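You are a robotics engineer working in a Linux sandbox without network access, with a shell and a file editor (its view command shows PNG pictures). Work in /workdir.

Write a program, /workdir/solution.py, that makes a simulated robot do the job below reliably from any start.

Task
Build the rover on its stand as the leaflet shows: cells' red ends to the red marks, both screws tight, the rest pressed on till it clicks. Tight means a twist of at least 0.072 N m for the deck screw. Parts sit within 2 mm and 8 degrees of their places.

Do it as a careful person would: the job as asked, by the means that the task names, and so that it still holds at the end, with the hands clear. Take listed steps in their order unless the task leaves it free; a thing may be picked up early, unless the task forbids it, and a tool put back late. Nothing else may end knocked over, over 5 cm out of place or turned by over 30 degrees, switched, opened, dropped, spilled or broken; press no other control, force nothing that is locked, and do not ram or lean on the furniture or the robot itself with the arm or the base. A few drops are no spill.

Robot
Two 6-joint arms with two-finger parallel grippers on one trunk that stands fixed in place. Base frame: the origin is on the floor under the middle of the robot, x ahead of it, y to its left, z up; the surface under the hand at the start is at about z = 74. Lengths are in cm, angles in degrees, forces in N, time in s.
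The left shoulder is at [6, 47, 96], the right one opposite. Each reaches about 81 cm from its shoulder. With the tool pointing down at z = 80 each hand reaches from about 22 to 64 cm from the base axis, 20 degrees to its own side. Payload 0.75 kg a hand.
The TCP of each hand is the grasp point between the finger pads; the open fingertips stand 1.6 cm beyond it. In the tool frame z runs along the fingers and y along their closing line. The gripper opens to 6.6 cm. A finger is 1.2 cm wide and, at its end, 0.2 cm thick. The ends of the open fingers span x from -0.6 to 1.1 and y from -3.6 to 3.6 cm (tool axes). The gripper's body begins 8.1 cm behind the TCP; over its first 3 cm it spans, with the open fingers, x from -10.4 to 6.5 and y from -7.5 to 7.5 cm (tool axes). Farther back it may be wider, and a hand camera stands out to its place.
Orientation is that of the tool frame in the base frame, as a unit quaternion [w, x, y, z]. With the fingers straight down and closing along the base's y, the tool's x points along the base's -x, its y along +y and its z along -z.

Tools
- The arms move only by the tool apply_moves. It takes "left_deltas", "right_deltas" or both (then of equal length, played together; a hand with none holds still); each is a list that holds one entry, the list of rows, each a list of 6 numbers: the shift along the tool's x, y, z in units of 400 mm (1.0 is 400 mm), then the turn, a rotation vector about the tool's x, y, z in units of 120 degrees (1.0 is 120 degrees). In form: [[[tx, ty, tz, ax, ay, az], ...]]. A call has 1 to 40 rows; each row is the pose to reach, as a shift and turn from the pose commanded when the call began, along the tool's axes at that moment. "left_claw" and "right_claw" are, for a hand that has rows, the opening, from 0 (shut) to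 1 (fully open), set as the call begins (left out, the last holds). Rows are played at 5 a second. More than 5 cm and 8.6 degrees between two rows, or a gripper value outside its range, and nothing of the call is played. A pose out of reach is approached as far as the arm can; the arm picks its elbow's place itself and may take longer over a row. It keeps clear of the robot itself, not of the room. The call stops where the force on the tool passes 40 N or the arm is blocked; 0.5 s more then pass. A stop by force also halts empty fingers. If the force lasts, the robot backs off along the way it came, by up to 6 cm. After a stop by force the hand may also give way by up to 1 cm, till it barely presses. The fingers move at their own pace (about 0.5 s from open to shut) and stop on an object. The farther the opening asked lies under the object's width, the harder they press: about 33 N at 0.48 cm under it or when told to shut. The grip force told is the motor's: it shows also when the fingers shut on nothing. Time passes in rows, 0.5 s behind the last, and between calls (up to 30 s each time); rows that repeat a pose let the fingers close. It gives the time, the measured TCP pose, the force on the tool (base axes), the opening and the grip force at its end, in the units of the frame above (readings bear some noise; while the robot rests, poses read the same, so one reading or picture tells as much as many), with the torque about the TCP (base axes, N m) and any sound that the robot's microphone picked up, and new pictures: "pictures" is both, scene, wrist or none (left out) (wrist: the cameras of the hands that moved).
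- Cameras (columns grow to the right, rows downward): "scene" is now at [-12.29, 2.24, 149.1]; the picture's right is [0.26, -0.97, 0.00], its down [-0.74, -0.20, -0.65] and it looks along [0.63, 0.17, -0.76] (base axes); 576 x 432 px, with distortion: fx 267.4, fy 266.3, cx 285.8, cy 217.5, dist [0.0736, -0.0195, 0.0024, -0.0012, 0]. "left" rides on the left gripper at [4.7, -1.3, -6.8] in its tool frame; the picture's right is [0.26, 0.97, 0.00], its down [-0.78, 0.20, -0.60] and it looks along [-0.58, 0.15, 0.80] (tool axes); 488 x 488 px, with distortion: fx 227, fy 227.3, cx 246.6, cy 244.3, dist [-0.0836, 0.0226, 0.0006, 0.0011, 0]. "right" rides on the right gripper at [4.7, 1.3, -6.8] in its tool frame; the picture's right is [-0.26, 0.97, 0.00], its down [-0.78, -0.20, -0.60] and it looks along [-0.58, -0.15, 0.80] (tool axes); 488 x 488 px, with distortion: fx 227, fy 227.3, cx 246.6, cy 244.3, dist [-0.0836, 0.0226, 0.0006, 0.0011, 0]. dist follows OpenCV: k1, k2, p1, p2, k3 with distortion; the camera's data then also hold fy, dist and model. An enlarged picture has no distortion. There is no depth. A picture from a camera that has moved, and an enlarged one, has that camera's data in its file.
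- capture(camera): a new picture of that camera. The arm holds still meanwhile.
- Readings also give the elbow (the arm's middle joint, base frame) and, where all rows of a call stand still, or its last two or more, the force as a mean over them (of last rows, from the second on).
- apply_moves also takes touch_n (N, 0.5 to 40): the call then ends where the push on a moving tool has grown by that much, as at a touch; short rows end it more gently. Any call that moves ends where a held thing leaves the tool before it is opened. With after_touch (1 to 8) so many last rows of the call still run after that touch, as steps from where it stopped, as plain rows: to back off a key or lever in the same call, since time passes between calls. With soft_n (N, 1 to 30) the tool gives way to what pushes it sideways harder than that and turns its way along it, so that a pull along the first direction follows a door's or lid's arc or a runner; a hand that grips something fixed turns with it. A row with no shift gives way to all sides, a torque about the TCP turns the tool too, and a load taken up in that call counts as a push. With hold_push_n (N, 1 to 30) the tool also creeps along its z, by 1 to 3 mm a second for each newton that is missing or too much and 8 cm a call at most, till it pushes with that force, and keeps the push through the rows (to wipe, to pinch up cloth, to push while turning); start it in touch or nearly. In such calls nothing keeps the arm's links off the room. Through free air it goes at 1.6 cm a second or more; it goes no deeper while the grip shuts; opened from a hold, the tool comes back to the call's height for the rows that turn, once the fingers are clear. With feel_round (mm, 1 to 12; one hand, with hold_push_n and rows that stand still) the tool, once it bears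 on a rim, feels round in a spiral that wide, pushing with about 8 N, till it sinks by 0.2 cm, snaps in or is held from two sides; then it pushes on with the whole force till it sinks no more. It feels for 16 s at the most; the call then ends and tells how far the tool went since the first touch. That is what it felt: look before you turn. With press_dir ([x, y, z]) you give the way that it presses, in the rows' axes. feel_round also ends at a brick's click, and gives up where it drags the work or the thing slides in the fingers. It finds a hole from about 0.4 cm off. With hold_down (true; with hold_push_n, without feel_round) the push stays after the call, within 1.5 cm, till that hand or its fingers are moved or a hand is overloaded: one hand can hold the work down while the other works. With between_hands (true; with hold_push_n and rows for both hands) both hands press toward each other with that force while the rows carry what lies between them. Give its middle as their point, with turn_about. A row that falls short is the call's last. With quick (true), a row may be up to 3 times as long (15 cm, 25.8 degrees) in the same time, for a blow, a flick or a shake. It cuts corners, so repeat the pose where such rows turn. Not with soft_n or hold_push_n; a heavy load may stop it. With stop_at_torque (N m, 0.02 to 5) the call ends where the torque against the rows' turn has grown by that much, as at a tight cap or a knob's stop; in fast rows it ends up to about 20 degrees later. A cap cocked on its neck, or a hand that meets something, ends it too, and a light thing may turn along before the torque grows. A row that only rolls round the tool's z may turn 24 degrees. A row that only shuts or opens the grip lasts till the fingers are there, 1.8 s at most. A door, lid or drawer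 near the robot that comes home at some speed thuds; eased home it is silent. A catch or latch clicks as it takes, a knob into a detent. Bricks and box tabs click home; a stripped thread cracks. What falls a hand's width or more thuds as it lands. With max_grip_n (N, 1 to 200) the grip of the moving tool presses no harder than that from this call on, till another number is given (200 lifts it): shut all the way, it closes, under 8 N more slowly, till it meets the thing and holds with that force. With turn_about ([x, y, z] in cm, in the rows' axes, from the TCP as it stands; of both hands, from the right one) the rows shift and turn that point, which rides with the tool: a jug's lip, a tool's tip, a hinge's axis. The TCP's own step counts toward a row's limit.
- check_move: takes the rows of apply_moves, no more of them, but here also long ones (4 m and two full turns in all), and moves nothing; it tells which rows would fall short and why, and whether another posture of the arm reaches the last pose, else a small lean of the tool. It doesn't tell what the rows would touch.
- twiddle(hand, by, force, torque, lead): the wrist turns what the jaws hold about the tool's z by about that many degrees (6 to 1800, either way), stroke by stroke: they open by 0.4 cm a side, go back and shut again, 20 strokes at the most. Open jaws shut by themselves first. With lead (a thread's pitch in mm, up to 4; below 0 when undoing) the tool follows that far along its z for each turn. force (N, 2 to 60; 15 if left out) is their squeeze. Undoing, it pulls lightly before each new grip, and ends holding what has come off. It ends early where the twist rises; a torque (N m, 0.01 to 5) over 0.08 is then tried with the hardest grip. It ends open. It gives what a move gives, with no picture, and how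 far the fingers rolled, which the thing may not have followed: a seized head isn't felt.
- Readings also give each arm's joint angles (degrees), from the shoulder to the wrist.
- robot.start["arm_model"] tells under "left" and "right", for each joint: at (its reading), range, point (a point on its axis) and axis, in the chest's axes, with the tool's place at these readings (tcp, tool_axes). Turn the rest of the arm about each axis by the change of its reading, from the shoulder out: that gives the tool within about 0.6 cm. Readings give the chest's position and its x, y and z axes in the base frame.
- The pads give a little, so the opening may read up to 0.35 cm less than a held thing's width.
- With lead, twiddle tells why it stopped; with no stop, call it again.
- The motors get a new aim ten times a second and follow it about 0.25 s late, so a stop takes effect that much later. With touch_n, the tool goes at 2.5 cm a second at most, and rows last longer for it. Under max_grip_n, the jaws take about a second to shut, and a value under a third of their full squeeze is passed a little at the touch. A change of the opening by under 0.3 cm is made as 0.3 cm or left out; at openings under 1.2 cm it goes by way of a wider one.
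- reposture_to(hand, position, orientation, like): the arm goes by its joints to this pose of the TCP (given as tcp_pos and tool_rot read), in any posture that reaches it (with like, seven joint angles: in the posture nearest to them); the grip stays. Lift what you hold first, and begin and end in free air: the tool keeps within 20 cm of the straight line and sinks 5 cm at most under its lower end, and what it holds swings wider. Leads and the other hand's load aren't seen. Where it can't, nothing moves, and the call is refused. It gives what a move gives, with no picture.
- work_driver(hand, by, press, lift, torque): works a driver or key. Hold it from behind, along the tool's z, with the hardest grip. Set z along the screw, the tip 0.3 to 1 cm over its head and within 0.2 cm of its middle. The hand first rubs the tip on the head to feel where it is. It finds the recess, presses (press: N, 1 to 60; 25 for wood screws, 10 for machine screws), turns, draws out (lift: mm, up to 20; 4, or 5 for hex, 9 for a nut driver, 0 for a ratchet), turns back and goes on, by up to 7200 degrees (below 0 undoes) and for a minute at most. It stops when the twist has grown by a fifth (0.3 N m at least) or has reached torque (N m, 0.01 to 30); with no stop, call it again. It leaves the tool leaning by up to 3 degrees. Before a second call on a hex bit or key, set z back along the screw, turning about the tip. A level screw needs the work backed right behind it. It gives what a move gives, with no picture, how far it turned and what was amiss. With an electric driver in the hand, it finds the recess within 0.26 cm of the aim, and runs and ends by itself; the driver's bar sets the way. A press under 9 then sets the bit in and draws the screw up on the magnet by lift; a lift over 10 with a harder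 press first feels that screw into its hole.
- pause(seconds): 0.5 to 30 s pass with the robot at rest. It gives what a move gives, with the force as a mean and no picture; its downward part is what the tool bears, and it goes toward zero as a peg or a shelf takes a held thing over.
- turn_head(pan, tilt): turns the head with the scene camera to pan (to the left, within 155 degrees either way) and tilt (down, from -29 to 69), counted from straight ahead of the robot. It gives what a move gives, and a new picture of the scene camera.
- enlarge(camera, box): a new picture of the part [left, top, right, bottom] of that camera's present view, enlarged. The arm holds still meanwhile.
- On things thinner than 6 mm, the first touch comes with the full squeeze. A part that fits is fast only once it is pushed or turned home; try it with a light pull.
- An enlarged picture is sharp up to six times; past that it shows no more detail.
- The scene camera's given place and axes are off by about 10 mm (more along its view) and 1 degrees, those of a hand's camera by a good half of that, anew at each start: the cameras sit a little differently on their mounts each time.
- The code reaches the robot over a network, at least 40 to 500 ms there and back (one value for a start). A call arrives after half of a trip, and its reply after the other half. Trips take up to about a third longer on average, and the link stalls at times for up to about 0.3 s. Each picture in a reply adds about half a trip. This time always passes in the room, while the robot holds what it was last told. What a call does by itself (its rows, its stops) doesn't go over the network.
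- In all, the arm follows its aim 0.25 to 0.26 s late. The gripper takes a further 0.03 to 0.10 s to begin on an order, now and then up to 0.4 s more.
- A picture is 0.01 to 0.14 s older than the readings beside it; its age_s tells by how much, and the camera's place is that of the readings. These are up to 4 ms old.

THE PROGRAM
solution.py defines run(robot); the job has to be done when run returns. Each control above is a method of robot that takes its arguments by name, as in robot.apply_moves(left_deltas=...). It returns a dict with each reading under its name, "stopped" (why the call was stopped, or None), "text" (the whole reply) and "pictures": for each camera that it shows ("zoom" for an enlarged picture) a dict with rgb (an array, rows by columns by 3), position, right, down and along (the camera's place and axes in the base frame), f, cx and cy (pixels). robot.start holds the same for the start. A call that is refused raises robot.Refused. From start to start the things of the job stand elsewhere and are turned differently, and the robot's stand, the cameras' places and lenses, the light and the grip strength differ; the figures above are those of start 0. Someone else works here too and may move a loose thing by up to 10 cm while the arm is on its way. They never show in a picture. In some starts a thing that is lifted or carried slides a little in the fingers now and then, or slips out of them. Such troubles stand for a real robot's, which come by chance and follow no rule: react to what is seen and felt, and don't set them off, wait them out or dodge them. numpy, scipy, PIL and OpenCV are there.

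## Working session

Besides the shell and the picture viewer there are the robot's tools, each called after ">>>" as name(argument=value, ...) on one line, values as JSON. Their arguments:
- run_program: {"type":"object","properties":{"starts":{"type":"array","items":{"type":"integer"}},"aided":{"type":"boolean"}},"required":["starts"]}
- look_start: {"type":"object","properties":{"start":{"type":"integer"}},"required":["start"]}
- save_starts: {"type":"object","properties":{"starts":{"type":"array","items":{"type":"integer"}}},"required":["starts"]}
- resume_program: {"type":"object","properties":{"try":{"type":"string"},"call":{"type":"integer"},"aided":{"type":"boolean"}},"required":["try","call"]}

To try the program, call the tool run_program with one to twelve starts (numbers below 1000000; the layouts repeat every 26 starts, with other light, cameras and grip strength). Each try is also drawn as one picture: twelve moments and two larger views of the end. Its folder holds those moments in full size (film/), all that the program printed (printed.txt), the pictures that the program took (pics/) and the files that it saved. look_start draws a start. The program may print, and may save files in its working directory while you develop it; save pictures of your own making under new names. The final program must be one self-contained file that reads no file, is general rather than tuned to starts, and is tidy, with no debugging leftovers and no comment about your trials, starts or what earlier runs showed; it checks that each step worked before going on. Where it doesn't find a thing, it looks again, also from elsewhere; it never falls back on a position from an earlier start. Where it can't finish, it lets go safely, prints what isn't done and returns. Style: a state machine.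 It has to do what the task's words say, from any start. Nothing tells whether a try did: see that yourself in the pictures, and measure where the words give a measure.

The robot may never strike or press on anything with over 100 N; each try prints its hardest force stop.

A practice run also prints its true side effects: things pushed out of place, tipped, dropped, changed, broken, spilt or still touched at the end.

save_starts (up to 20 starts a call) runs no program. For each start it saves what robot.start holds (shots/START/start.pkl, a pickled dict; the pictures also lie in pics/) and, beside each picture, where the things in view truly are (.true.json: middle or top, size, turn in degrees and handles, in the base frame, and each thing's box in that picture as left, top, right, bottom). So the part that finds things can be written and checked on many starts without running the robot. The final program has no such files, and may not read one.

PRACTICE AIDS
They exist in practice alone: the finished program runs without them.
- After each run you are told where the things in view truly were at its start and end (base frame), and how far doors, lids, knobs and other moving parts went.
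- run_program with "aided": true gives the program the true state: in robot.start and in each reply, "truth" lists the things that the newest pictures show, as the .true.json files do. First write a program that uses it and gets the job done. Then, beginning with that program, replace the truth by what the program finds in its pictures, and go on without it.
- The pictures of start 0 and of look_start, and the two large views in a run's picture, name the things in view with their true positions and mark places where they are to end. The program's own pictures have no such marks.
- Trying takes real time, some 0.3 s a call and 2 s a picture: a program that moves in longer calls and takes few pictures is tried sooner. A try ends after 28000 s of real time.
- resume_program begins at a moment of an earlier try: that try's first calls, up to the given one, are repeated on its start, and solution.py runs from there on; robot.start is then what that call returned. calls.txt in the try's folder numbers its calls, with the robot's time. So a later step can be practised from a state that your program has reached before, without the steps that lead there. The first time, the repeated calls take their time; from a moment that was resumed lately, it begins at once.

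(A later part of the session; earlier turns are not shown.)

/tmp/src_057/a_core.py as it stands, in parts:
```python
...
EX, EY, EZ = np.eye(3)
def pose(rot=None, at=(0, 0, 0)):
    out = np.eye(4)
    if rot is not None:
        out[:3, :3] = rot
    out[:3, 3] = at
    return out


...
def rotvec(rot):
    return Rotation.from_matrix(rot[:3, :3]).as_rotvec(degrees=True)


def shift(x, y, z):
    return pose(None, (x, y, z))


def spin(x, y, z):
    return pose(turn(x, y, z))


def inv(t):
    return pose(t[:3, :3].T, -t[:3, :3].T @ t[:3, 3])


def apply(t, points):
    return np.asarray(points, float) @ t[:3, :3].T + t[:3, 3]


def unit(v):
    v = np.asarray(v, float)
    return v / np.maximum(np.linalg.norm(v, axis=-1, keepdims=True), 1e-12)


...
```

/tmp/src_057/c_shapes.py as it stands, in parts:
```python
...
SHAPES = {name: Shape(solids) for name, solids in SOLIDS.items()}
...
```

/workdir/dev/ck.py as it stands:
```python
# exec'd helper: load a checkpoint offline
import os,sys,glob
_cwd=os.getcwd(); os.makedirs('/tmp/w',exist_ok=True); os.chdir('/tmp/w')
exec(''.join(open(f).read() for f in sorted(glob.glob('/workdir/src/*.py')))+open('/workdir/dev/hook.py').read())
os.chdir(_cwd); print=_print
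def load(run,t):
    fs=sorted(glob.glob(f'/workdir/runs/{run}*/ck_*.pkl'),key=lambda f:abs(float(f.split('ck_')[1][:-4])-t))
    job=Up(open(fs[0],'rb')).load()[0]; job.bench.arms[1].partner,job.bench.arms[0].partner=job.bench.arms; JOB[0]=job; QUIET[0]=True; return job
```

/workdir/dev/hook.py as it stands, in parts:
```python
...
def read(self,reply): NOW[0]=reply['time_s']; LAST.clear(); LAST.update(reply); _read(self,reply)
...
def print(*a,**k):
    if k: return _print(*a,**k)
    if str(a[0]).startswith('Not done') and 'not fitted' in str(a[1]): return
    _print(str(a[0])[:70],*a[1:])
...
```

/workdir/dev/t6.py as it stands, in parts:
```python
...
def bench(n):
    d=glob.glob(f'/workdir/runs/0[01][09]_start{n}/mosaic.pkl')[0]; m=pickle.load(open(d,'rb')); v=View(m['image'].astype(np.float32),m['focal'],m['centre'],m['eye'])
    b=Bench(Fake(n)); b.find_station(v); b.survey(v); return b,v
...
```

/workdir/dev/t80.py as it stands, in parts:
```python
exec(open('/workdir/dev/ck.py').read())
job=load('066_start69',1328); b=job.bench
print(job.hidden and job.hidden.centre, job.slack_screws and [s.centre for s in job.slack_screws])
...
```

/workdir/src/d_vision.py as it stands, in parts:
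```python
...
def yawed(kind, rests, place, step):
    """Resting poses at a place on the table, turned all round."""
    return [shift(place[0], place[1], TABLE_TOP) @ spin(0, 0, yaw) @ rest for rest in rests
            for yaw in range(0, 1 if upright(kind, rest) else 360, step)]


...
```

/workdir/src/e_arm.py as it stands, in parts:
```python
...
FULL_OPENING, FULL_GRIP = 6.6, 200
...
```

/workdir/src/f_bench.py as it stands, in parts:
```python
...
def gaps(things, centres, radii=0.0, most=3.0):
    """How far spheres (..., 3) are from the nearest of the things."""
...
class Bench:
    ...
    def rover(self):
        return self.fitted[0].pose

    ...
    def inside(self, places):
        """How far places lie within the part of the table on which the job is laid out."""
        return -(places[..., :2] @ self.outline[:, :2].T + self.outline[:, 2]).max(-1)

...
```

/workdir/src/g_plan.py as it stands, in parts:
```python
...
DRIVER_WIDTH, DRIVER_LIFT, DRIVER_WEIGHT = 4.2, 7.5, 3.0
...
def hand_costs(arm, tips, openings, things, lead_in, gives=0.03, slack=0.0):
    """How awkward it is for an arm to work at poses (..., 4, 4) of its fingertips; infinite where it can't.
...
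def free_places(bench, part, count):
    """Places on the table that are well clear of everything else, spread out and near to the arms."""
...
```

View /workdir/runs/066_start76/film.png

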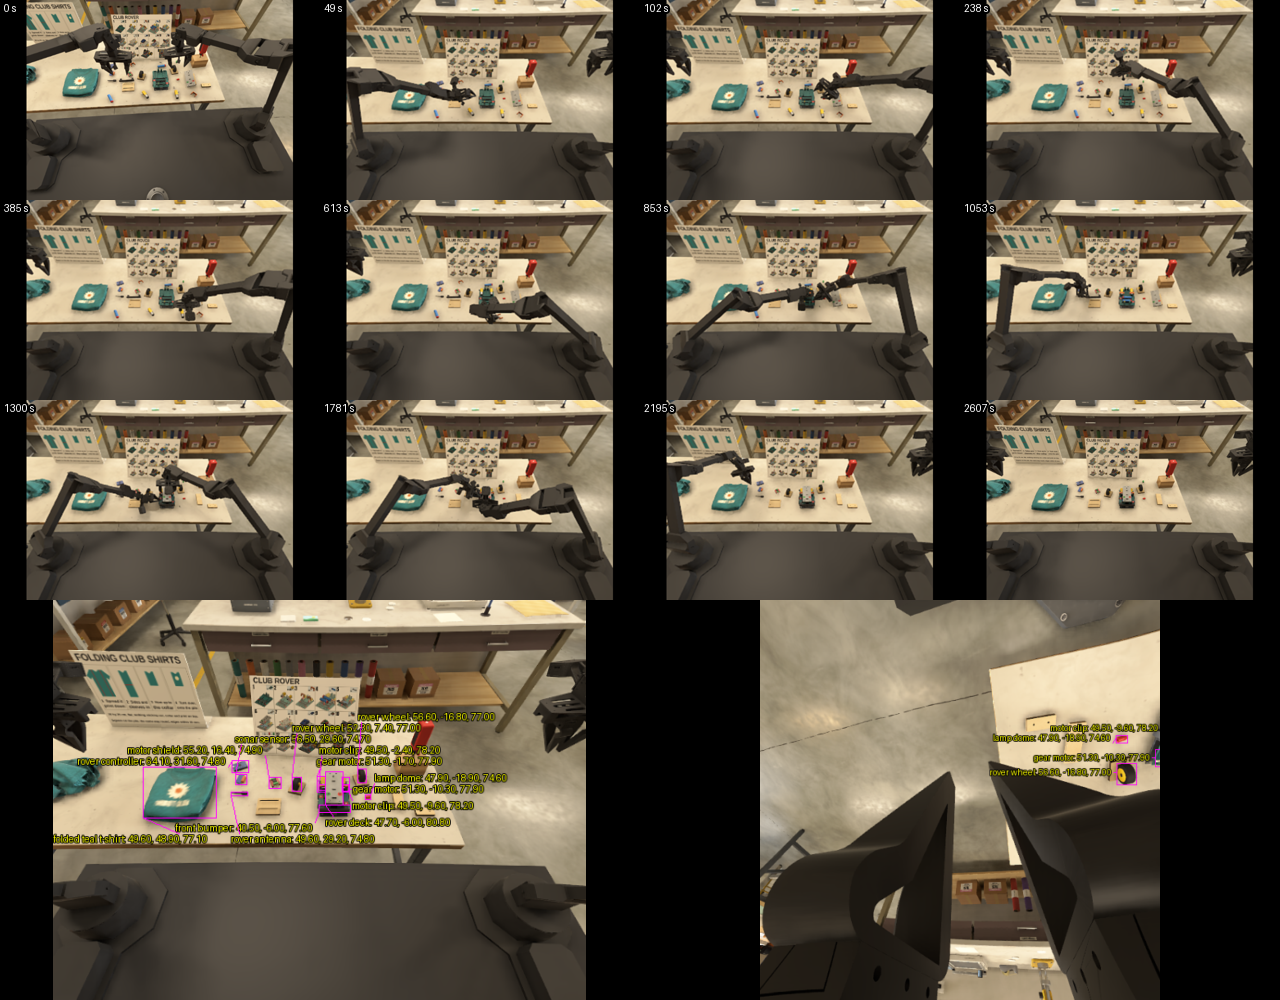

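```bash
cd /workdir && awk '/^choose t991/{p=1} p{print; n++} n>60{exit}' runs/066_start72/notes.txt | cut -c1-190; echo; awk '/^pick t148/{p=1} p{print; n++} n>32{exit}' runs/066_start76/notes.txt | cut -c1-190
```

```text
choose t991 w641 cell
pick t991 w646 cell left cost 17.2 direct False cell tilt 37>31 w1.85 at [74. 22. 75.]
   #127 cell -1.00 sh0.00 [0. 0. 0. 0. 0. 0.] n1 r0.8 0.0s
  !! Trouble('the cell is not where it was')
recover t1007 w651 cell
CK call 415
choose t1008 w651 cell
   #128 cell 0.24 sh1.00 [  2.07  -0.02  -0.22  -1.63   2.56 178.53] n25 r2.5 0.3s
hunt t1011 w652 cell
   #129 cell 0.88 sh1.00 [ -0.05   0.62  -0.27   0.48   0.56 102.58] n24 r2.8 0.1s
   #130 cell 0.88 sh1.00 [ 0.04 -0.13 -0.31 -0.06  1.28  0.03] n25 r2.5 0.1s
CK call 421
choose t1016 w655 cell
pick t1016 w657 cell left cost 17.4 direct False cell tilt 52>52 wNone at [78. 16. 75.]
   #131 cell 0.90 sh1.00 [ 0.12 -0.03 -0.02 -0.04  0.44  0.31] n1 r0.8 0.1s
   #132 cell 0.83 sh0.84 [ 0.01 -0.02  0.04 -0.3   1.48  0.07] n1 r0.8 0.1s
  touch 0.06
   #133 cell 0.81 sh0.68 [-0.32  0.1   0.02 -0.45  0.15 -3.14] n1 r0.5 0.0s
  off [-0.14  0.11  0.25]
  touch 0.02
   #134 cell 0.83 sh0.69 [-0.06  0.04  0.01 -0.44  0.17  0.02] n1 r0.5 0.1s
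  off [-0.05 -0.06  0.25]
  !! Trouble("the grip on the cell is 0.0 cm wide, which doesn't fit")
recover t1060 w672 cell
CK call 446
choose t1065 w673 cell
   #135 cell 0.88 sh1.00 [ 3.03 -0.76 -0.12 -0.14  1.36  2.19] n25 r2.5 0.1s
  !! Trouble('there is no way to bring the cell to its place')
recover t1067 w676 cell
CK call 449
choose t1070 w677 cell
hunt t1070 w677 cell
   #136 cell 0.42 sh0.78 [  2.42   0.22   0.03  12.63 170.84  20.83] n700 r2.4 0.7s
   #137 cell 0.53 sh0.16 [  0.91   1.7    1.69  72.27 107.67  43.28] n700 r2.4 0.7s
   #138 cell 0.55 sh0.22 [ -0.9   -0.91   0.88 -91.74 -23.66 -34.67] n700 r2.4 0.6s
   #139 cell 0.46 sh0.70 [ 1.09 -0.84 -0.89 -8.27 16.11 34.14] n700 r2.4 1.3s
   #140 cell 0.51 sh0.74 [-0.25  0.95  1.   81.78 13.03 92.79] n700 r2.4 2.0s
   #141 cell 0.45 sh0.82 [-0.1  -0.51 -1.24  2.4   8.81 -3.83] n1 r2.5 0.1s
   #142 cell 0.56 sh0.35 [  -2.46    0.5     2.9  -136.61  -68.29  -41.12] n700 r2.4 1.4s
   #143 cell 0.60 sh0.47 [   2.42    1.38   -1.45    5.92  -27.94 -143.97] n700 r2.4 1.4s
   #144 cell -1.00 sh0.00 [0. 0. 0. 0. 0. 0.] n700 r2.4 0.8s
   #145 cell 0.37 sh0.76 [-0.05 -0.34 -0.02 -2.63  0.35  0.93] n1 r2.5 0.3s
   #146 cell 0.26 sh0.76 [ 2.13  0.56  0.43  0.92 23.12 -4.39] n1 r2.5 0.1s
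   #147 cell 0.56 sh0.99 [  -1.43   -1.22    2.2   -42.36   65.79 -135.14] n700 r2.4 1.0s
   #148 cell 0.49 sh1.00 [ 0.44  0.25  0.16 -0.04 -1.96  5.17] n1 r2.5 0.1s
CK call 504
choose t1162 w733 cell
pick t1162 w741 cell right cost 14.4 direct False cell tilt 60>41 w1.85 at [ 56. -21.  79.]
   #149 cell 0.44 sh0.91 [ -1.15  -0.19   0.84   2.05  -0.71 -16.13] n1 r0.8 0.2s
  !! Trouble('the cell is not where it was')
recover t1178 w746 cell
CK call 507
choose t1179 w746 cell
   #150 cell 0.19 sh1.00 [-1.37  0.11  1.03 -5.4   3.91 -4.12] n1 r2.5 0.1s
hunt t1182 w747 cell
   #151 cell 0.49 sh0.87 [ -2.48  -0.84   1.88 -63.1   20.73 -88.1 ] n700 r2.4 0.8s
   #152 cell 0.59 sh0.77 [ -1.    -1.06   1.44  12.86 -91.49 -21.29] n700 r2.4 0.7s
   #153 cell -0.01 sh0.63 [ -1.59  -0.48   1.73 -40.97  59.51 136.77] n700 r2.4 0.8s
   #154 cell 0.37 sh1.00 [-0.17  0.08 -0.12 -2.37 15.26  3.25] n1 r2.5 0.2s
   #155 cell 0.53 sh0.22 [  -0.14   -0.61    1.31   79.07 -102.67   63.92] n700 r2.4 0.7s
   #156 cell 0.47 sh0.48 [  1.82   1.75  -0.27 122.84  18.44  56.62] n700 r2.4 0.8s

pick t148 w114 motor right cost 17.2 direct False screw tilt 47>47 wNone at [67. -7. 74.]
   #54 screw 0.88 sh1.00 [ 0.02  0.18  0.17 -1.83 -0.48 -1.23] n1 r0.8 0.4s
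   #55 screw 0.62 sh1.00 [-0.25 -0.11  0.17 -3.34  0.79  0.56] n1 r0.8 0.3s
  touch 0.24
   #56 screw 0.22 sh1.00 [-0.23 -0.18  0.61  5.73 -1.13  8.57] n1 r0.5 0.6s
  off [-0.05 -0.02 -0.06]
  !! Trouble("the grip on the screw is 0.09 cm wide, which doesn't fit")
recover t192 w129 motor
CK call 104
choose t197 w130 motor
   #57 screw 0.51 sh1.00 [ 1.52 -0.6  -0.2  -0.94 -0.13 46.77] n25 r2.5 0.6s
   #58 screw -1.00 sh0.00 [0. 0. 0. 0. 0. 0.] n2 r2.5 0.1s
hunt t201 w133 motor
   #59 screw 0.87 sh0.52 [  0.45   0.06  -0.37 -95.5  125.4  -68.25] n700 r0.9 0.6s
   #60 screw 0.77 sh1.00 [  0.39   0.68  -0.22  84.44 116.36 -11.33] n700 r0.9 0.6s
   #61 screw 0.81 sh0.98 [ -0.34  -0.22   0.71  -0.58 -27.08  20.7 ] n700 r0.9 0.6s
   #62 screw 0.78 sh0.56 [ -0.23  -0.26  -0.21 -38.89 -57.24  95.88] n700 r0.9 0.7s
   #63 screw 0.87 sh0.45 [   0.65    0.19   -0.22  -78.03 -100.33  -34.1 ] n700 r0.9 0.6s
   #64 screw 0.75 sh1.00 [ -0.06   0.23   0.24 -13.51   3.6  -28.88] n700 r0.9 0.6s
   #65 screw 0.23 sh1.00 [  0.29   0.45   0.07   0.01  -0.15 138.9 ] n26 r1.0 0.1s
   #66 screw 0.92 sh0.39 [ -1.08  -0.43  -0.34 -45.94  -8.53 145.87] n700 r0.9 0.4s
   #67 screw -1.00 sh0.00 [0. 0. 0. 0. 0. 0.] n700 r0.9 0.4s
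   #68 screw 0.69 sh0.55 [  -0.36    0.63    0.45    2.31   25.89 -117.17] n700 r0.9 0.6s
   #69 screw 0.39 sh0.66 [ 0.65  0.69 -1.06  8.21  0.94  0.27] n1 r2.5 0.2s
   #70 screw 0.78 sh1.00 [  0.82  -0.18   0.05 -14.23 -11.78 174.06] n700 r0.9 0.7s
   #71 screw 0.78 sh0.97 [   1.19    0.11   -0.73  -31.07 -141.91   -2.81] n700 r0.9 1.4s
   #72 screw 0.75 sh0.93 [  0.71   0.59   0.52 -27.08  -0.55 -97.07] n700 r0.9 1.4s
   #73 screw 0.85 sh0.60 [-0.11 -0.12 -0.34 70.88 10.82  3.1 ] n700 r0.9 0.7s
   #74 screw 0.82 sh0.61 [ -0.12   0.02  -0.12  68.1   70.15 -14.46] n700 r0.9 0.5s
   #75 screw 0.44 sh1.00 [  0.26   0.74  -0.22  11.81 -14.14 -47.21] n700 r0.9 0.6s
   #76 screw -1.00 sh0.00 [0. 0. 0. 0. 0. 0.] n26 r1.0 0.0s
   #77 screw 0.79 sh1.00 [  0.81   1.08   0.33  17.69 -32.03 161.95] n700 r0.9 0.8s
   #78 screw 0.61 sh0.43 [  -0.32    0.2     0.08    4.52   29.49 -137.76] n700 r0.9 0.7s
```

```bash
cd /workdir && cat src/e_arm.py
```

```text
# ---------------------------------------------------------------- cameras and arms

class Trouble(Exception):
    """A step did not work out."""


def camera_pose(picture):
    return pose(np.c_[picture["right"], picture["down"], picture["along"]], picture["position"])


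class Camera:
    def __init__(self, robot, name):
        first = robot.start["pictures"][name]
        self.robot, self.name, self.tint = robot, name, table_tint(first["rgb"])
        self.size, self.focal = np.array(first["rgb"].shape[1::-1]), first["f"]
        self.centre, self.bulge = np.array([first["cx"], first["cy"]]), first.get("dist", (0, 0))

    def enlarged(self, slopes):
        """An enlarged picture that holds the rays (x, y, 1) with these slopes."""
        slopes = np.clip(slopes, -1.3, 1.3)
        r2 = (slopes ** 2).sum(1, keepdims=True)
        pixels = slopes * (1 + self.bulge[0] * r2 + self.bulge[1] * r2 ** 2) * self.focal + self.centre
        low, high = np.clip(pixels.min(0), 0, self.size), np.clip(pixels.max(0), 0, self.size)
        half = self.size / 2 * np.clip(((high - low) / self.size).max(), 1 / 6, 0.96)
        middle = np.clip((low + high) / 2, half, self.size - half)
        window = [int(round(v)) for v in np.r_[middle - half, middle + half]]
        return self.robot.enlarge(camera=self.name, box=window)["pictures"]["zoom"]

    def look(self, eye, points, margin):
        """A view of points, with a margin (cm) round them."""
        seen = apply(inv(eye), points)
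        depth = np.maximum(seen[:, 2:], 0.5)
        picture = self.enlarged(np.vstack([(seen[:, :2] + m) / depth for m in (-margin, margin)]))
        return View(balanced(picture["rgb"], self.tint), picture["f"], (picture["cx"] - 0.5, picture["cy"] - 0.5), eye)


FULL_OPENING, FULL_GRIP = 6.6, 200
TIPS = shift(0.3, 0, 1.7)  # the frame of the fingertips in that of the tool
STIFFNESS = np.radians([185.0, 200, 325, 63, 70, 20])  # N m a degree
HAND_MIDDLE = np.array([0, 0, -10.0])
ELBOW_WEIGHT, WRIST_WEIGHT, HAND_WEIGHT, MOST_MOMENT = 8.3, 4.3, 8.3, 11.5  # N, and N m that a shoulder can raise
FAST, SLOW, STIRRING = (4.0, 7.0), (0.5, 2.0), (0.07, 0.7)  # cm and degrees a row

# What is learnt about an arm from pictures: where its base stands, the zeros of its joints, how the camera sits,
# what is left over at the present place, and how the load sits in the fingers.
BASE, ZEROS, MOUNT, LOCAL, GRIP = (np.arange(6) + 6 * k for k in range(5))
DOUBTS = np.array([(1.3, 1.3, 0.3, 0.3, 0.3, 0.8), (0.7, 0.4, 0.4, 3.5, 1.5, 2.2), (0.35, 0.35, 0.6, 0.5, 0.6, 0.6),
                   (0.025, 0.025, 0.025, 0.08, 0.08, 0.08), (0, 0, 0, 0, 0, 0)])

# How far the motors stop short of their aims: by a bias and a band of friction, both growing with the hand's lever.
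BIAS, BIAS_RATE = np.array([(0, 0.13, -0.31, 0, 0, 0), (0, 3.17, 0, 4.6, 2.5, 0)])
BAND, BAND_RATE = np.array([(0.14, 0.33, 0.33, 0.14, 0.15, 0.16), (0, 1.58, 0, 0, 0, 0)])
SCATTER = np.array([0.15, 0.25, 0.3, 0.45, 0.4, 0.45])

# Spheres that cover the hand, in the frame of the fingertips. Those of the fingers, mostly mere points, move with them.
HAND_SPHERES = np.array([(x, y, -10.2, 1.35) for y in np.linspace(-6.8, 6.8, 7)
                         for x in (-2.9 + 0.03 * y * y, 1.5 - 0.013 * y * y)]
                        + [(-1.5, 0, -13.4, 3.3), (-5.6, 0, -13.9, 2.4), (-8.3, 0, -13.3, 2.6), (0, 0, -18, 3.6)]
                        + [(x, y, z, 1.3) for x, z in ((-10.4, -12.1), (-10.6, -13.2), (4.8, -9.7)) for y in (-1.3, 1.3)])
FINGER_SPHERES = np.array([(x, y, -back, 0) for back in (0, 0.4, 0.9, 1.5, 2.2, 3, 4)
                           for x in np.linspace(-0.5 - 0.365 * back, 0.5 + 0.195 * back, 3 if back < 2 else 4)
                           for y in (0.103 * back, 0.143 + 0.448 * back)]
                          + [(x, y, -back, 1.1) for xs, y, back in (((-1.4, 1.0), 1.6, 5.2), ((-1.8, 1.5), 1.9, 6.6),
                                                                    ((-1.3, 1.1), 1.9, 8.3)) for x in xs])


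def hand_spheres(tips, opening):
    """Centres (..., n, 3) and radii of the spheres of a hand at poses (..., 4, 4) of its fingertips."""
    local = np.vstack([HAND_SPHERES, FINGER_SPHERES, FINGER_SPHERES * [1, -1, 1, 1]])
    sides = np.repeat([0, 0.5, -0.5], [len(HAND_SPHERES), len(FINGER_SPHERES), len(FINGER_SPHERES)])
    centres = local[:, :3] + (np.asarray(opening)[..., None] * sides)[..., None] * EY
    return centres @ np.swapaxes(tips[..., :3, :3], -1, -2) + tips[..., None, :3, 3], local[:, 3]


class Arm:
    """One arm. Its joints are the motors' angles; its poses are those of the true fingertips on the bench."""

    def __init__(self, robot, hand):
        self.robot, self.hand, self.camera = robot, hand, Camera(robot, hand)
        self.state, self.doubt = np.zeros(DOUBTS.size), np.diag(DOUBTS.ravel() ** 2)
        self.bias, self.band, self.weight = BIAS.copy(), BAND.copy(), 0.0
        self.joints, self.load, self.seat, self.in_step, self.parked = None, None, np.eye(4), False, False
        self.shut, self.heard, self.partner = False, "", None
        self.read(robot.start)
        self.aim = self.reading
        self.mount = inv(self.reading @ TIPS) @ camera_pose(robot.start["pictures"][hand])

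    def read(self, reply):
        w, x, y, z = reply[self.hand + "_tool_rot"]
        self.reading = pose(Rotation.from_quat([x, y, z, w]).as_matrix(), reply[self.hand + "_tcp_pos"])
        self.opening, self.heard = reply[self.hand + "_gripper_width"], self.heard + str(reply.get("heard") or "")
        self.force, self.squeeze = np.array(reply[self.hand + "_wrist_force"]), reply[self.hand + "_gripper_force"]
        rough = np.delete(reply[self.hand + "_joint angles"], 2).astype(float)
        weights = 1 / np.repeat([0.012, 0.06], 3)
        slopes = rates(functools.partial(forward, self.hand), rough, np.zeros(3)) * weights[:, None]
        left_over = step_to(forward(self.hand, rough), self.reading, np.zeros(3)) * weights
        joints = rough + np.linalg.solve(slopes.T @ slopes + np.eye(6) / 0.03 ** 2, slopes.T @ left_over)
        if self.joints is not None:
            self.forget(np.exp(-norm(joints - self.joints) / 60))
        self.joints = joints

    def forget(self, kept):
        """What was left over at one place holds less at another."""
        fade = np.ones(len(self.state))
        fade[LOCAL] = kept
        self.state = self.state * fade
        self.doubt = self.doubt * np.outer(fade, fade) + np.diag(DOUBTS.ravel() ** 2 * (1 - fade ** 2))

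    def shaken(self, point, far=1.0):
        """The work, to which the arm's base is reckoned, may have slid about a point; by how far, in mm."""
        arm = SHOULDER[self.hand] - point
        ways = np.array([(0.1, 0, 0, 0, 0, 0), (0, 0.1, 0, 0, 0, 0), np.r_[np.radians(np.cross(EZ, arm)), EZ] * 0.6])
        self.doubt[np.ix_(BASE, BASE)] += far ** 2 * ways.T @ ways

    def carry(self, load, seat=np.eye(4), doubts=np.zeros(6)):
        """Notes what the fingers hold, where, and how well that is known."""
        self.load, self.seat = load, seat
        self.state[GRIP] = self.doubt[GRIP] = self.doubt[:, GRIP] = 0
        self.doubt[GRIP, GRIP] = np.square(doubts)

    def base(self, state):
        return nudged(np.eye(4), SHOULDER[self.hand], state[BASE])

    def tips(self, joints=None, state=None):
        joints, state = self.joints if joints is None else joints, self.state if state is None else state
        return self.base(state) @ forward(self.hand, joints + state[ZEROS]) @ TIPS @ exp6(state[LOCAL])

    def solve(self, tips):
        """The joints for poses of the fingertips; NaN out of reach."""
        return inverse(self.hand, inv(self.base(self.state)) @ tips @ inv(TIPS @ exp6(self.state[LOCAL]))) - self.state[ZEROS]

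    def lens(self, state):
        return self.mount @ exp6(state[MOUNT])

    def eye(self, state=None):
        state = self.state if state is None else state
        return self.tips(None, state) @ self.lens(state)

    def held(self, state=None):
        """The pose of the load in the frame of the fingertips."""
        return nudged(self.seat, np.zeros(3), (self.state if state is None else state)[GRIP])

    def spread(self, predict, point):
        slopes = rates(predict, self.state, point)
        return slopes @ self.doubt @ slopes.T

    def learn(self, predict, seen, information, point, floor=(0.01, 0.1)):
        """Takes in that a pose, which depends on the state, was seen."""
        slopes = rates(predict, self.state, point)
        noise = np.linalg.inv(information + 1e-4 * np.eye(6)) + np.diag(np.repeat(floor, 3) ** 2)
        gain = np.linalg.solve(slopes @ self.doubt @ slopes.T + noise, slopes @ self.doubt).T
        self.state = self.state + gain @ step_to(predict(self.state), seen, point)
        self.doubt = self.doubt - gain @ slopes @ self.doubt

    def touches(self, predict, point, way, short):
        """Takes in that a point of a pose has met something, though it seemed to be short of it along a way."""
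        seen = predict(self.state)
        information = np.zeros((6, 6))
        information[:3, :3] = np.outer(way, way) / 0.04 ** 2
        self.learn(predict, shift(*way * short) @ seen, information, point)

    def fingers(self):
        """The fingers as (shape, pose) pairs."""
        return [(Shape(solids), self.tips()) for solids in finger_solids(self.opening)]

    def hiding(self):
        """The fingers and their load as (shape, pose) pairs."""
        return self.fingers() + ([(self.load.shape, self.tips() @ self.held())] if self.load else [])

    def spheres(self, joints, opening=None, loaded=True):
        """Centres (..., n, 3) and radii of spheres that cover the arm and its load."""
        tips, (elbow, wrist) = self.tips(joints), links(self.hand, joints)[:2]
        centres, radii = hand_spheres(tips, self.opening if opening is None else opening)
        limbs = [wrist + (elbow - wrist) * share for share in np.linspace(0, 1, 7)]
        limbs += [elbow + (SHOULDER[self.hand] - elbow) * share for share in (0.17, 0.34)]
        load = apply(self.held(), self.load.shape.hull) if self.load and loaded else np.zeros((0, 3))
        load = load @ np.swapaxes(tips[..., :3, :3], -1, -2) + tips[..., None, :3, 3]
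        return (np.concatenate([centres, np.stack(limbs, -2), load], -2),
                np.r_[radii, np.full(len(limbs), 4.0), np.zeros(load.shape[-2])])

    def yielding(self, joints, force, point=np.zeros(3)):
        """How far the aims have to lie beyond the joints to give a force at a point of the fingertips' frame."""
        return joint_torques(self.hand, joints, apply(TIPS, point), force) / STIFFNESS

    def overloaded(self, joints):
        """Whether, at joints (..., 6), the arm and its load reach out too far for the shoulder to raise them."""
        moment = ELBOW_WEIGHT * np.linalg.norm((links(self.hand, joints)[0] - SHOULDER[self.hand])[..., :2], axis=-1) / 100
        for weight, point in ((WRIST_WEIGHT, -HAND_LENGTH * EZ), (HAND_WEIGHT, HAND_MIDDLE), (self.weight, 0 * EZ)):
            moment += joint_torques(self.hand, joints, point, -weight * EZ)[..., 1]
        return (moment > MOST_MOMENT) & bool(self.weight)

    def aims(self, joints, ways):
        """The aims that bring the motors to these joints as they turn these ways."""
        lever = joint_torques(self.hand, joints, HAND_MIDDLE, EZ)
        return (joints + self.bias + BIAS_RATE * lever + (self.band + BAND_RATE * abs(lever)) * ways
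                + self.yielding(joints, self.weight * EZ))

    def note_lags(self, aim, ways, travel):
        """Learns from where the motors came to rest after a move through free air."""
        miss = aim - self.aims(self.joints, ways)
        if abs(miss).max() > 4:
            self.in_step = False
            raise Trouble(f"the {self.hand} arm did not get where it was sent")
        usual = np.clip(miss, -SCATTER, SCATTER)
        self.bias += (0.8 * (miss - usual) + (0.15 if travel > 5 else 0.3) * usual) * abs(ways)
        self.band = np.clip(self.band + 0.05 * usual * ways, 0.6 * BAND, 1.5 * BAND)

    def play(self, aims, opening=None, **options):
        """Sends tool poses as rows."""
        steps = np.concatenate([self.aim[None], aims])
        parts = np.ceil(path_lengths(steps, 4.9, 8.4) + 1e-6).astype(int)
        aims = np.concatenate([between(a, b, n + 1)[1:] for a, b, n in zip(steps, steps[1:], parts)])
        if opening is not None:
            self.shut = opening == 0
            options = {"max_grip_n": FULL_GRIP, self.hand + "_claw": float(np.clip(opening / FULL_OPENING, 0, 1)), **options}
        for some in np.array_split(aims, -(-len(aims) // 40)):
            rows = [(log6(inv(self.aim) @ t) / np.repeat([40, 120], 3)).tolist() for t in some]
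            reply = self.robot.apply_moves(**{self.hand + "_deltas": [rows]}, **options)
            self.read(reply)
            self.partner.read(reply)
            self.aim = some[-1]
            if reply["stopped"]:
                for arm in (self, self.partner):
                    arm.aim, arm.in_step = arm.idle_aim(), False
                raise Trouble(f"the {self.hand} arm was stopped: {reply['stopped']}")

    def paced(self, path, pace, room):
        """Joints for the rows along a path, with a gentle start and end, and slower where there is little room."""
        lengths = np.maximum(path_lengths(forward(self.hand, path), *pace), abs(np.diff(path, axis=0)).max(1) / 10)
        if room:
            lengths /= np.clip(ndimage.minimum_filter1d(room(path), 9)[1:] / 3.2 - 0.25, 0.3, 1)
        along = np.r_[0, np.cumsum(lengths + 1e-9)]
        marks = along[-1] - np.array([0.5, 0.15, 0])
        if marks[0] > 0.6:
            marks = np.r_[np.linspace(0.4, marks[0], int(np.ceil(marks[0] - 0.4)) + 1)[:-1], marks]
        return np.transpose([np.interp(marks[marks > 0], along, column) for column in path.T])

    def follow(self, paths, pace=FAST, opening=None, free=True, yields=0, room=None):
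        """Moves along paths of joints, making up for the motors' friction."""
        before = self.joints
        rows = np.vstack([self.paced(path, pace, room) for path in paths])
        ways = np.tanh(np.diff(np.vstack([before, rows]), axis=0) / 0.004)
        aims = self.aims(np.vstack([before, rows, rows[[-1, -1]]]), np.vstack([0.7 * ways[0], ways, ways[[-1, -1]]]))
        self.play(forward(self.hand, aims + yields), opening)
        if free:
            steady = ways[-1] * (ways[-3:] * ways[-1] > 0.8).all(0)
            self.note_lags(aims[-1], steady, norm(self.joints - before))

    def line(self, goal, start=None):
        """The joints on the straight way of the fingertips to a pose.

        What an overloaded shoulder can't do falls to the other joints, which tilts the load a little."""
        start = self.tips() if start is None else start
        path = self.solve(between(start, goal, int(path_lengths(np.array([start, goal]), 0.5, 2)[0]) + 3))
        if joint_margin(path).min() < -2:
            raise Trouble(f"the {self.hand} arm can't reach")
        if self.overloaded(path[0]):
            slopes = rates(lambda joints: self.tips(joints) @ self.held(), path[0], np.zeros(3)) * np.repeat([30, 1], 3)[:, None]
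            stand_in = np.insert(np.linalg.lstsq(np.delete(slopes, 1, 1), -slopes[:, 1])[0], 1, 1)
            path += np.outer(np.maximum.accumulate(path[:, 1]) - path[:, 1], stand_in)
        return path

    def slide(self, goal, pace=SLOW, **options):
        self.follow([self.line(goal)], pace, **options)

    def settle(self, goal, within=(0.06, 0.5)):
        """Brings the fingertips to a pose close by, until the motors read it."""
        for _ in range(4):
            if path_lengths(np.array([self.tips(), goal]), *within)[0] < 1:
                return
            self.slide(goal)
        if norm((self.tips() - goal)[:3, 3]) > 0.6:
            self.in_step = False
            raise Trouble(f"something blocks the {self.hand} arm")

    def push(self, goal, first, last, point, rows=4):
        """With the fingertips held up near a pose, changes the force that a point of their frame gives."""
        joints = self.solve(goal)
        yields = self.yielding(joints, np.linspace(first, last, rows + 1)[[*range(1, rows + 1), -1]], point)
        self.play(forward(self.hand, self.aims(joints, np.tanh(yields / 0.2)) + yields))

    def bear_down(self, goal, force):
        """Presses the fingertips down near a pose, and leaves it to the joints' friction to keep part of that up."""
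        self.push(goal, 0 * EZ, -force * EZ, np.zeros(3))
        joints = self.solve(goal)
        self.play(forward(self.hand, self.aims(joints, np.zeros(6)) + self.yielding(joints, -force * EZ))[None])

    def stir(self, middle, point, across, twist, force):
        """Moves a point of the fingertips' frame once round an ellipse and twists to and fro, while it gives a force."""
        angles = np.linspace(0, 2 * np.pi, 17)
        steps = np.c_[np.c_[np.cos(angles), np.sin(angles)] @ across, np.outer(np.sin(2 * angles), twist)]
        path = self.solve(np.array([nudged(middle, apply(middle, point), step) for step in steps]))
        self.follow([np.vstack([self.joints, path])], STIRRING, free=False, yields=self.yielding(self.joints, force, point))

    def idle_aim(self):
        return forward(self.hand, self.aims(self.joints, np.zeros(6)))

    def relax(self):
        """Takes back any push."""
        self.play(np.array([self.idle_aim()] * 2))

    def set_opening(self, opening, **options):
        self.play(np.array([self.aim] * 4), opening, **options)

    def grip(self, firmly):
        """Shuts the fingers softly, so that nothing is flicked away, and then harder: on thin things, from a little way off."""
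        self.set_opening(0, max_grip_n=6)
        self.set_opening(0, max_grip_n=FULL_GRIP if firmly else 11)
        if firmly and self.squeeze < 15:
            self.set_opening(self.opening + 0.35)
            self.set_opening(0)

    def renew_aim(self):
        """Gives the arm an aim that is known outright: to stay where it is."""
        self.bias = BIAS.copy()
        aim = self.idle_aim()
        x, y, z, w = Rotation.from_matrix(aim[:3, :3]).as_quat().tolist()
        self.read(self.robot.reposture_to(hand=self.hand, position=aim[:3, 3].tolist(), orientation=[w, x, y, z],
                                          like=np.insert(self.joints, 2, 0).tolist()))
        self.aim, self.in_step = aim, True
```

```bash
cd /workdir && python3 dev/o.py 066_start76 500 4 54-57 && sed -n 1,60p dev/o.py
```

```text
# o.py RUN size cols n1 n2 a-b ... : sheet of overlay pictures
import sys,glob,cv2,numpy as np
d=sorted(glob.glob(f'/workdir/runs/{sys.argv[1]}*'))[0]; size,cols=int(sys.argv[2]),int(sys.argv[3]); ns=[]
for a in sys.argv[4:]:
    p=[int(x) for x in a.split('-')]; ns+=list(range(p[0],p[-1]+1))
ims=[cv2.imread(f'{d}/o/{n:04d}.jpg') for n in ns]; ims=[cv2.resize(i,(size,size),interpolation=cv2.INTER_AREA) for i in ims if i is not None]
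ims+=[ims[0]*0]*(-len(ims)%cols); cv2.imwrite('/workdir/v/a.png',np.vstack([np.hstack(ims[k:k+cols]) for k in range(0,len(ims),cols)]))
```

View /workdir/v/a.png

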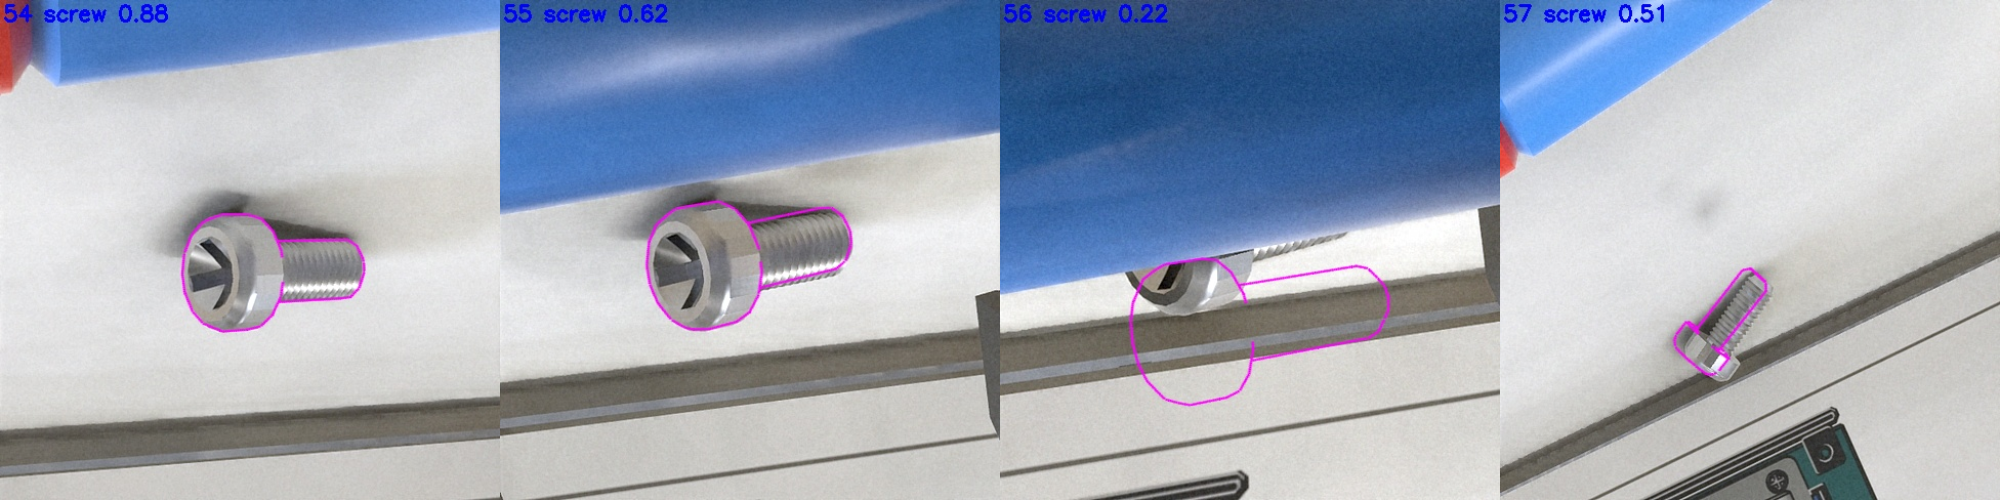

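```bash
cd /workdir && cat > dev/t81.py <<'E'
exec(open('/workdir/dev/ck.py').read())
job=load('066_start69',1328); b=job.bench
print('hidden',job.hidden and job.hidden.centre)
print('driver',b.driver.pose[:3,3], rotvec(b.driver.pose), 'rover',b.rover[:3,3])
hidden=job.hidden
S=4; img=np.full((90*S*2,150*S*2,3),255,np.uint8)
def px(p): return (int((70-p[1])*2*S), int((90-p[0])*2*S))
for x in range(10,90):
  for y in range(-70,70):
    if b.inside(np.array([x,y,0.]))>0: cv2.circle(img,px((x,y)),1,(200,200,200),-1)
for t in b.things()[3:]:
    P=np.array([px(p) for p in t.points]); cv2.polylines(img,[cv2.convexHull(P)],True,(0,0,200) if t.kind=='lump' else (0,0,0),1); cv2.putText(img,t.kind,px(t.centre),0,0.4,(200,0,0))
for p in free_places(b,b.driver,9): cv2.circle(img,px(p),4,(0,160,0),-1)
cv2.imwrite('/workdir/v/a.png',img)
arm=b.arms[1]
for yaw,tilt in ((90,70),(180,70),(0,70),(270,70)):
    grasp = shift(0, 0, 15.3) @ spin(0, 0, yaw) @ spin(0, 180 - tilt, 0) @ spin(0, 0, 180) @ shift(0, 0, 0.9)
    part=hidden; bench=b
    down, things = np.round(unit(grasp[:3, 2] * [1, 1, 0])), bench.things([bench.driver])
    rest = shift(0, 0, DRIVER_WIDTH / 2) @ pose(np.array([EZ, np.cross(EZ, down), -down])) @ shift(0, 0, -14)
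    poses = np.array([t for place in free_places(bench, bench.driver, 9) for t in yawed("driver", [rest], place, 20)])
    axes = poses[:, :3, 3] + np.arange(0, 23, 2)[:, None, None] * poses[:, :3, 2]
    room = np.minimum(gaps(things, axes, 2.5), bench.inside(axes) + 1).min(0)
    hc=hand_costs(arm,poses@grasp,FULL_OPENING,things,-2.5*EZ)
    print(yaw,down,len(poses),room.max(),(room>0.5).sum(),(hc<np.inf).sum(),((hc<np.inf)&(room>0.5)).sum(), room[hc<np.inf].max() if (hc<np.inf).any() else None)
print(SHAPES['driver'].low,SHAPES['driver'].high,SHAPES['driver'].radius)
E
python3 dev/t81.py 2>&1 | tail; grep -n "driver\|holder\|leaflet\|\"bit\"\|handle" src/c_shapes.py
```

```text
hidden [ 61.14 -13.06  74.37]
driver [ 52.22 -17.84  74.7 ] [  0.27  -0.32 -78.98] rover [44.68 15.61 76.8 ]
90 [ 0.  1. -0.] 162 3.0 13 13 0 -0.5678578997966663
180 [-1.  0. -0.] 162 3.0 13 13 0 -0.5678578997966663
0 [ 1.  0. -0.] 162 3.0 13 13 0 -0.5678578997966663
270 [-0. -1. -0.] 162 3.0 13 13 0 -0.5678578997966663
[-2.1  -3.08  0.  ] [ 2.1   2.09 21.95] 11.470985012891957
110:    """The end of the electric driver's shaft, from the tip."""
115:def handle_solids():
133:def leaflet_solids():
134:    """The board with the leaflet's grid and its darkest pictures, from the middle of its front edge."""
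164:          "wheel": wheel_solids(), "bit": bit_solids(), "handle": handle_solids(), "driver": bit_solids() + handle_solids(),
165:          "stand": stand_solids(), "leaflet": leaflet_solids(),
166:          "holder": box((-5.28, 5.28), (-3.5, 3.5), (0, 7.07), "wood") + spot(0.5, 7.07, "black"),
169:SOLIDS["driver in holder"] = SOLIDS["holder"] + moved(IN_HOLDER, SOLIDS["driver"])
194:RESTS["holder"], RESTS["driver"], PROPPED["driver"] = [np.eye(4)], [IN_HOLDER], [IN_HOLDER]
```

View /workdir/v/a.png

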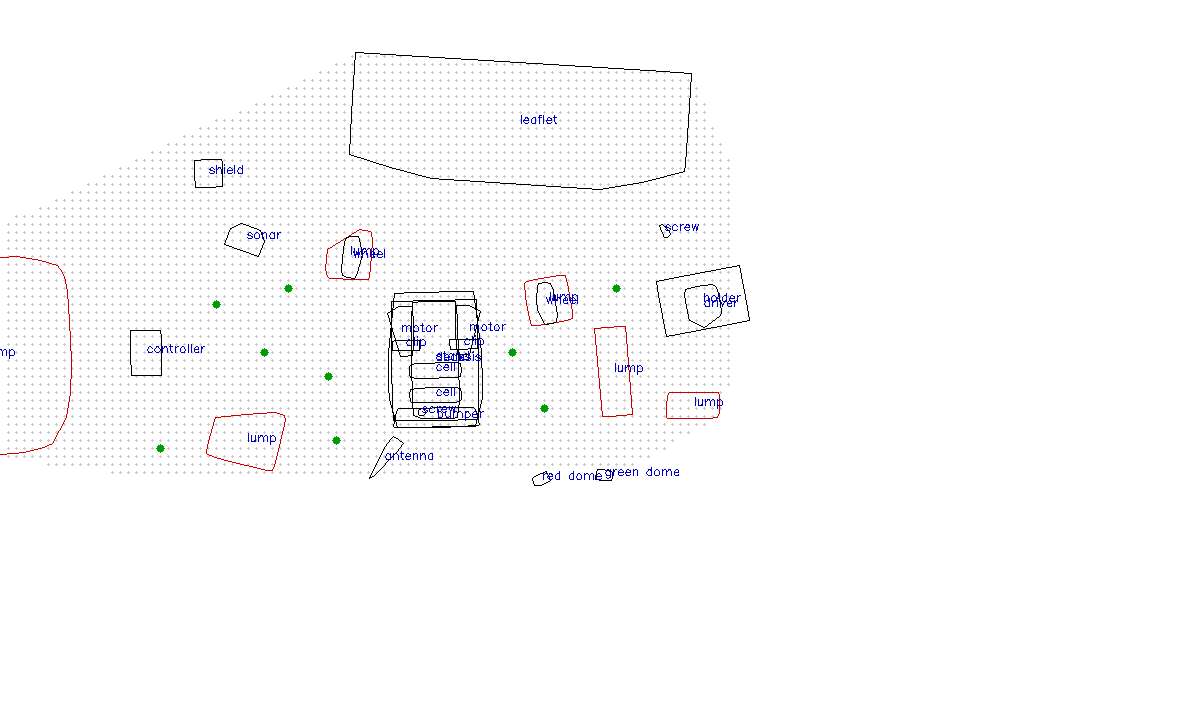

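```bash
cd /workdir && sed -n 108,150p src/c_shapes.py; cat > dev/t82.py <<'E'
exec(open('/workdir/dev/ck.py').read())
job=load('066_start76',148); b=job.bench
lf=[t for t in b.things() if t.kind=='leaflet'][0]
print(lf.pose[:3,3],rotvec(lf.pose))
for p in b.loose:
    if p.kind=='screw': print(p.centre, apply(inv(lf.pose),p.points).max(0), p.pose[:3,2], gaps([lf],p.points).min())
import pickle
for n in (54,55,56,57):
    d=pickle.load(open(f'/workdir/runs/066_start76/o/{n:04d}.pkl','rb')); print(type(d), d.keys() if isinstance(d,dict) else [type(x) for x in d])
E
python3 dev/t82.py; grep -n "def keep" -A6 dev/hook.py; grep -n "pkl" dev/hook.py
```

```text
def bit_solids():
    """The end of the electric driver's shaft, from the tip."""
    return (lathe([(0.08, 0), (0.25, 0.55), (0.3, 0.97), (0.3, 2.44)], "shiny", sides=12)
            + rod(0.335, (2.44, 4.0), "shiny", sides=16))


def handle_solids():
    body = solid([(x, y, 16.59 + side * (4.745 + 0.617 * np.cos(a))) for a in (0.05, 0.5, 1.0, 1.57) for side in (1, -1)
                  for x, y in rounded(*[1.477 + 0.617 * np.sin(a)] * 2, 0.617 * np.sin(a))], "red", 60)
    return (rod(0.335, (4.0, 8.64), "shiny", sides=16) + lathe([(0.69, 8.64), (1.44, 9.45), (1.44, 11.23)], "black")
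            + body + mirrored(box((2.0, 2.104), (-1.294, 1.294), (12.62, 19.0), "black"), 0)
            + box((-0.43, 0.43), (-3.08, 0), (9.84, 10.73), "red", 0.1)
            + box((-0.43, 0.43), (0, 2.08), (9.84, 10.73), "green", 0.1))


def stand_solids():
    """The stand's foot and the posts that fence the chassis in."""
    def post(xs, ys):
        return box(xs, ys, (-2.5, 0), "steel")

    return (box((-4.93, 4.93), (-8.07, 8.77), (-2.8, -2.5), "steel") + post((-1, 1), (-7.68, -7.28)) + post((-1, 1), (7.9, 8.3))
            + mirrored(post((5.45, 5.85), (-4.5, -2.9)) + post((5.45, 5.85), (-0.3, 1.3)), 0))


def leaflet_solids():
    """The board with the leaflet's grid and its darkest pictures, from the middle of its front edge."""
    def printed(outline, colour):
        return prism(outline, (0, 0.02), colour)

    out = box((-21, 21), (0, 29.7), (-0.5, 0), "table") + box((-21, 21), (-0.3, 0), (-0.5, 0), "black")
    for y in (0.8, 9.5, 18.1, 26.8):
        out += box((-20, 20), (y - 0.04, y + 0.04), (0, 0.02), "table")
    for x in (-20, -12, -4, 4, 12, 20):
        out += box((x - 0.04, x + 0.04), (9.5 if x > 0 else 0.8, 26.8), (0, 0.02), "table")
    out += printed([(-19.7, 20.9), (-16, 23.5), (-12.4, 21.2), (-15.7, 19)], "teal")
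    out += printed([(5.7, 22.4), (7.1, 23.8), (10.2, 22.6), (9, 20.8)], "sky")
    return moved(shift(0, 0, 0.3) @ spin(60.5, 0, 0), out) + box((-21, 21), (1, 15), (0, 0.4), "table")


def finger_solids(opening):
    """The fingers in the frame of their tips: first their ends, then their roots."""
    def section(back, grow=0.0):
[69.66  5.55 74.69] [ -1.44  -0.25 -93.46]
[ 40.54 -14.79  74.37] [ 22.49 -26.96  -0.54] [-0.98  0.08  0.17] 3.0
[66.51 -7.12 74.37] [13.74 -1.99 -0.05] [-0.32 -0.93  0.17] 1.8778521788169424
<class 'dict'> dict_keys(['jpg', 'focal', 'centre', 'eye', 'shape', 'guesses', 'reach', 'spread', 'pose', 'others', 'opening', 'done', 'rover'])
<class 'dict'> dict_keys(['jpg', 'focal', 'centre', 'eye', 'shape', 'guesses', 'reach', 'spread', 'pose', 'others', 'opening', 'done', 'rover'])
<class 'dict'> dict_keys(['jpg', 'focal', 'centre', 'eye', 'shape', 'guesses', 'reach', 'spread', 'pose', 'others', 'opening', 'done', 'rover'])
<class 'dict'> dict_keys(['jpg', 'focal', 'centre', 'eye', 'shape', 'guesses', 'reach', 'spread', 'pose', 'others', 'opening', 'done', 'rover'])
7:def keep(v): return dict(image=v.image.astype(np.float16),focal=v.focal,centre=v.centre,eye=v.eye.copy())
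8-def name_of(shape): return next((k for k,s in SHAPES.items() if s is shape),'fingers' if len(shape.planes)==2 else 'built')
9-_locate=locate; QUIET=[True]
10-def locate(view,shape,guesses,reach,spread,others=(),tries=3,sampled=False):
11-    t0=time.time(); f=_locate(view,shape,guesses,reach,spread,others,tries,sampled)
12-    if view.size.max()<1000 and not QUIET[0]:
13-        NPIC[0]+=1; n=NPIC[0]; im=show(view); t=f.pose if f else guesses[0]
19:            guesses=np.array(guesses),reach=reach,spread=spread,pose=t,others=[(name_of(s),p) for s,p in others],opening=[a.opening for a in JOB[0].bench.arms],done=len(JOB[0].bench.fitted),rover=JOB[0].bench.rover),open(f'o/{n:04d}.pkl','wb'))
76:    with open(f'ck_{NOW[0]:.1f}.pkl','wb') as f: Pk(f).dump((job,CALLS[0],NOW[0],[a.reading for a in job.bench.arms]))
84:    fs=sorted(glob.glob(f'/workdir/runs/*_start{start_number()}*/ck_*.pkl'),key=lambda f:abs(float(f.split('ck_')[1][:-4])-robot.start['time_s']))
95:    def __init__(s,job): s.start=pickle.load(open('/workdir/shots/0/start.pkl','rb'))
104:    a=arm or job.arm; v=a.camera.look(a.eye(),np.array(pts),margin); cv2.imwrite(name+'.jpg',show(v)); pickle.dump(keep(v),open(name+'.pkl','wb')); return v
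```

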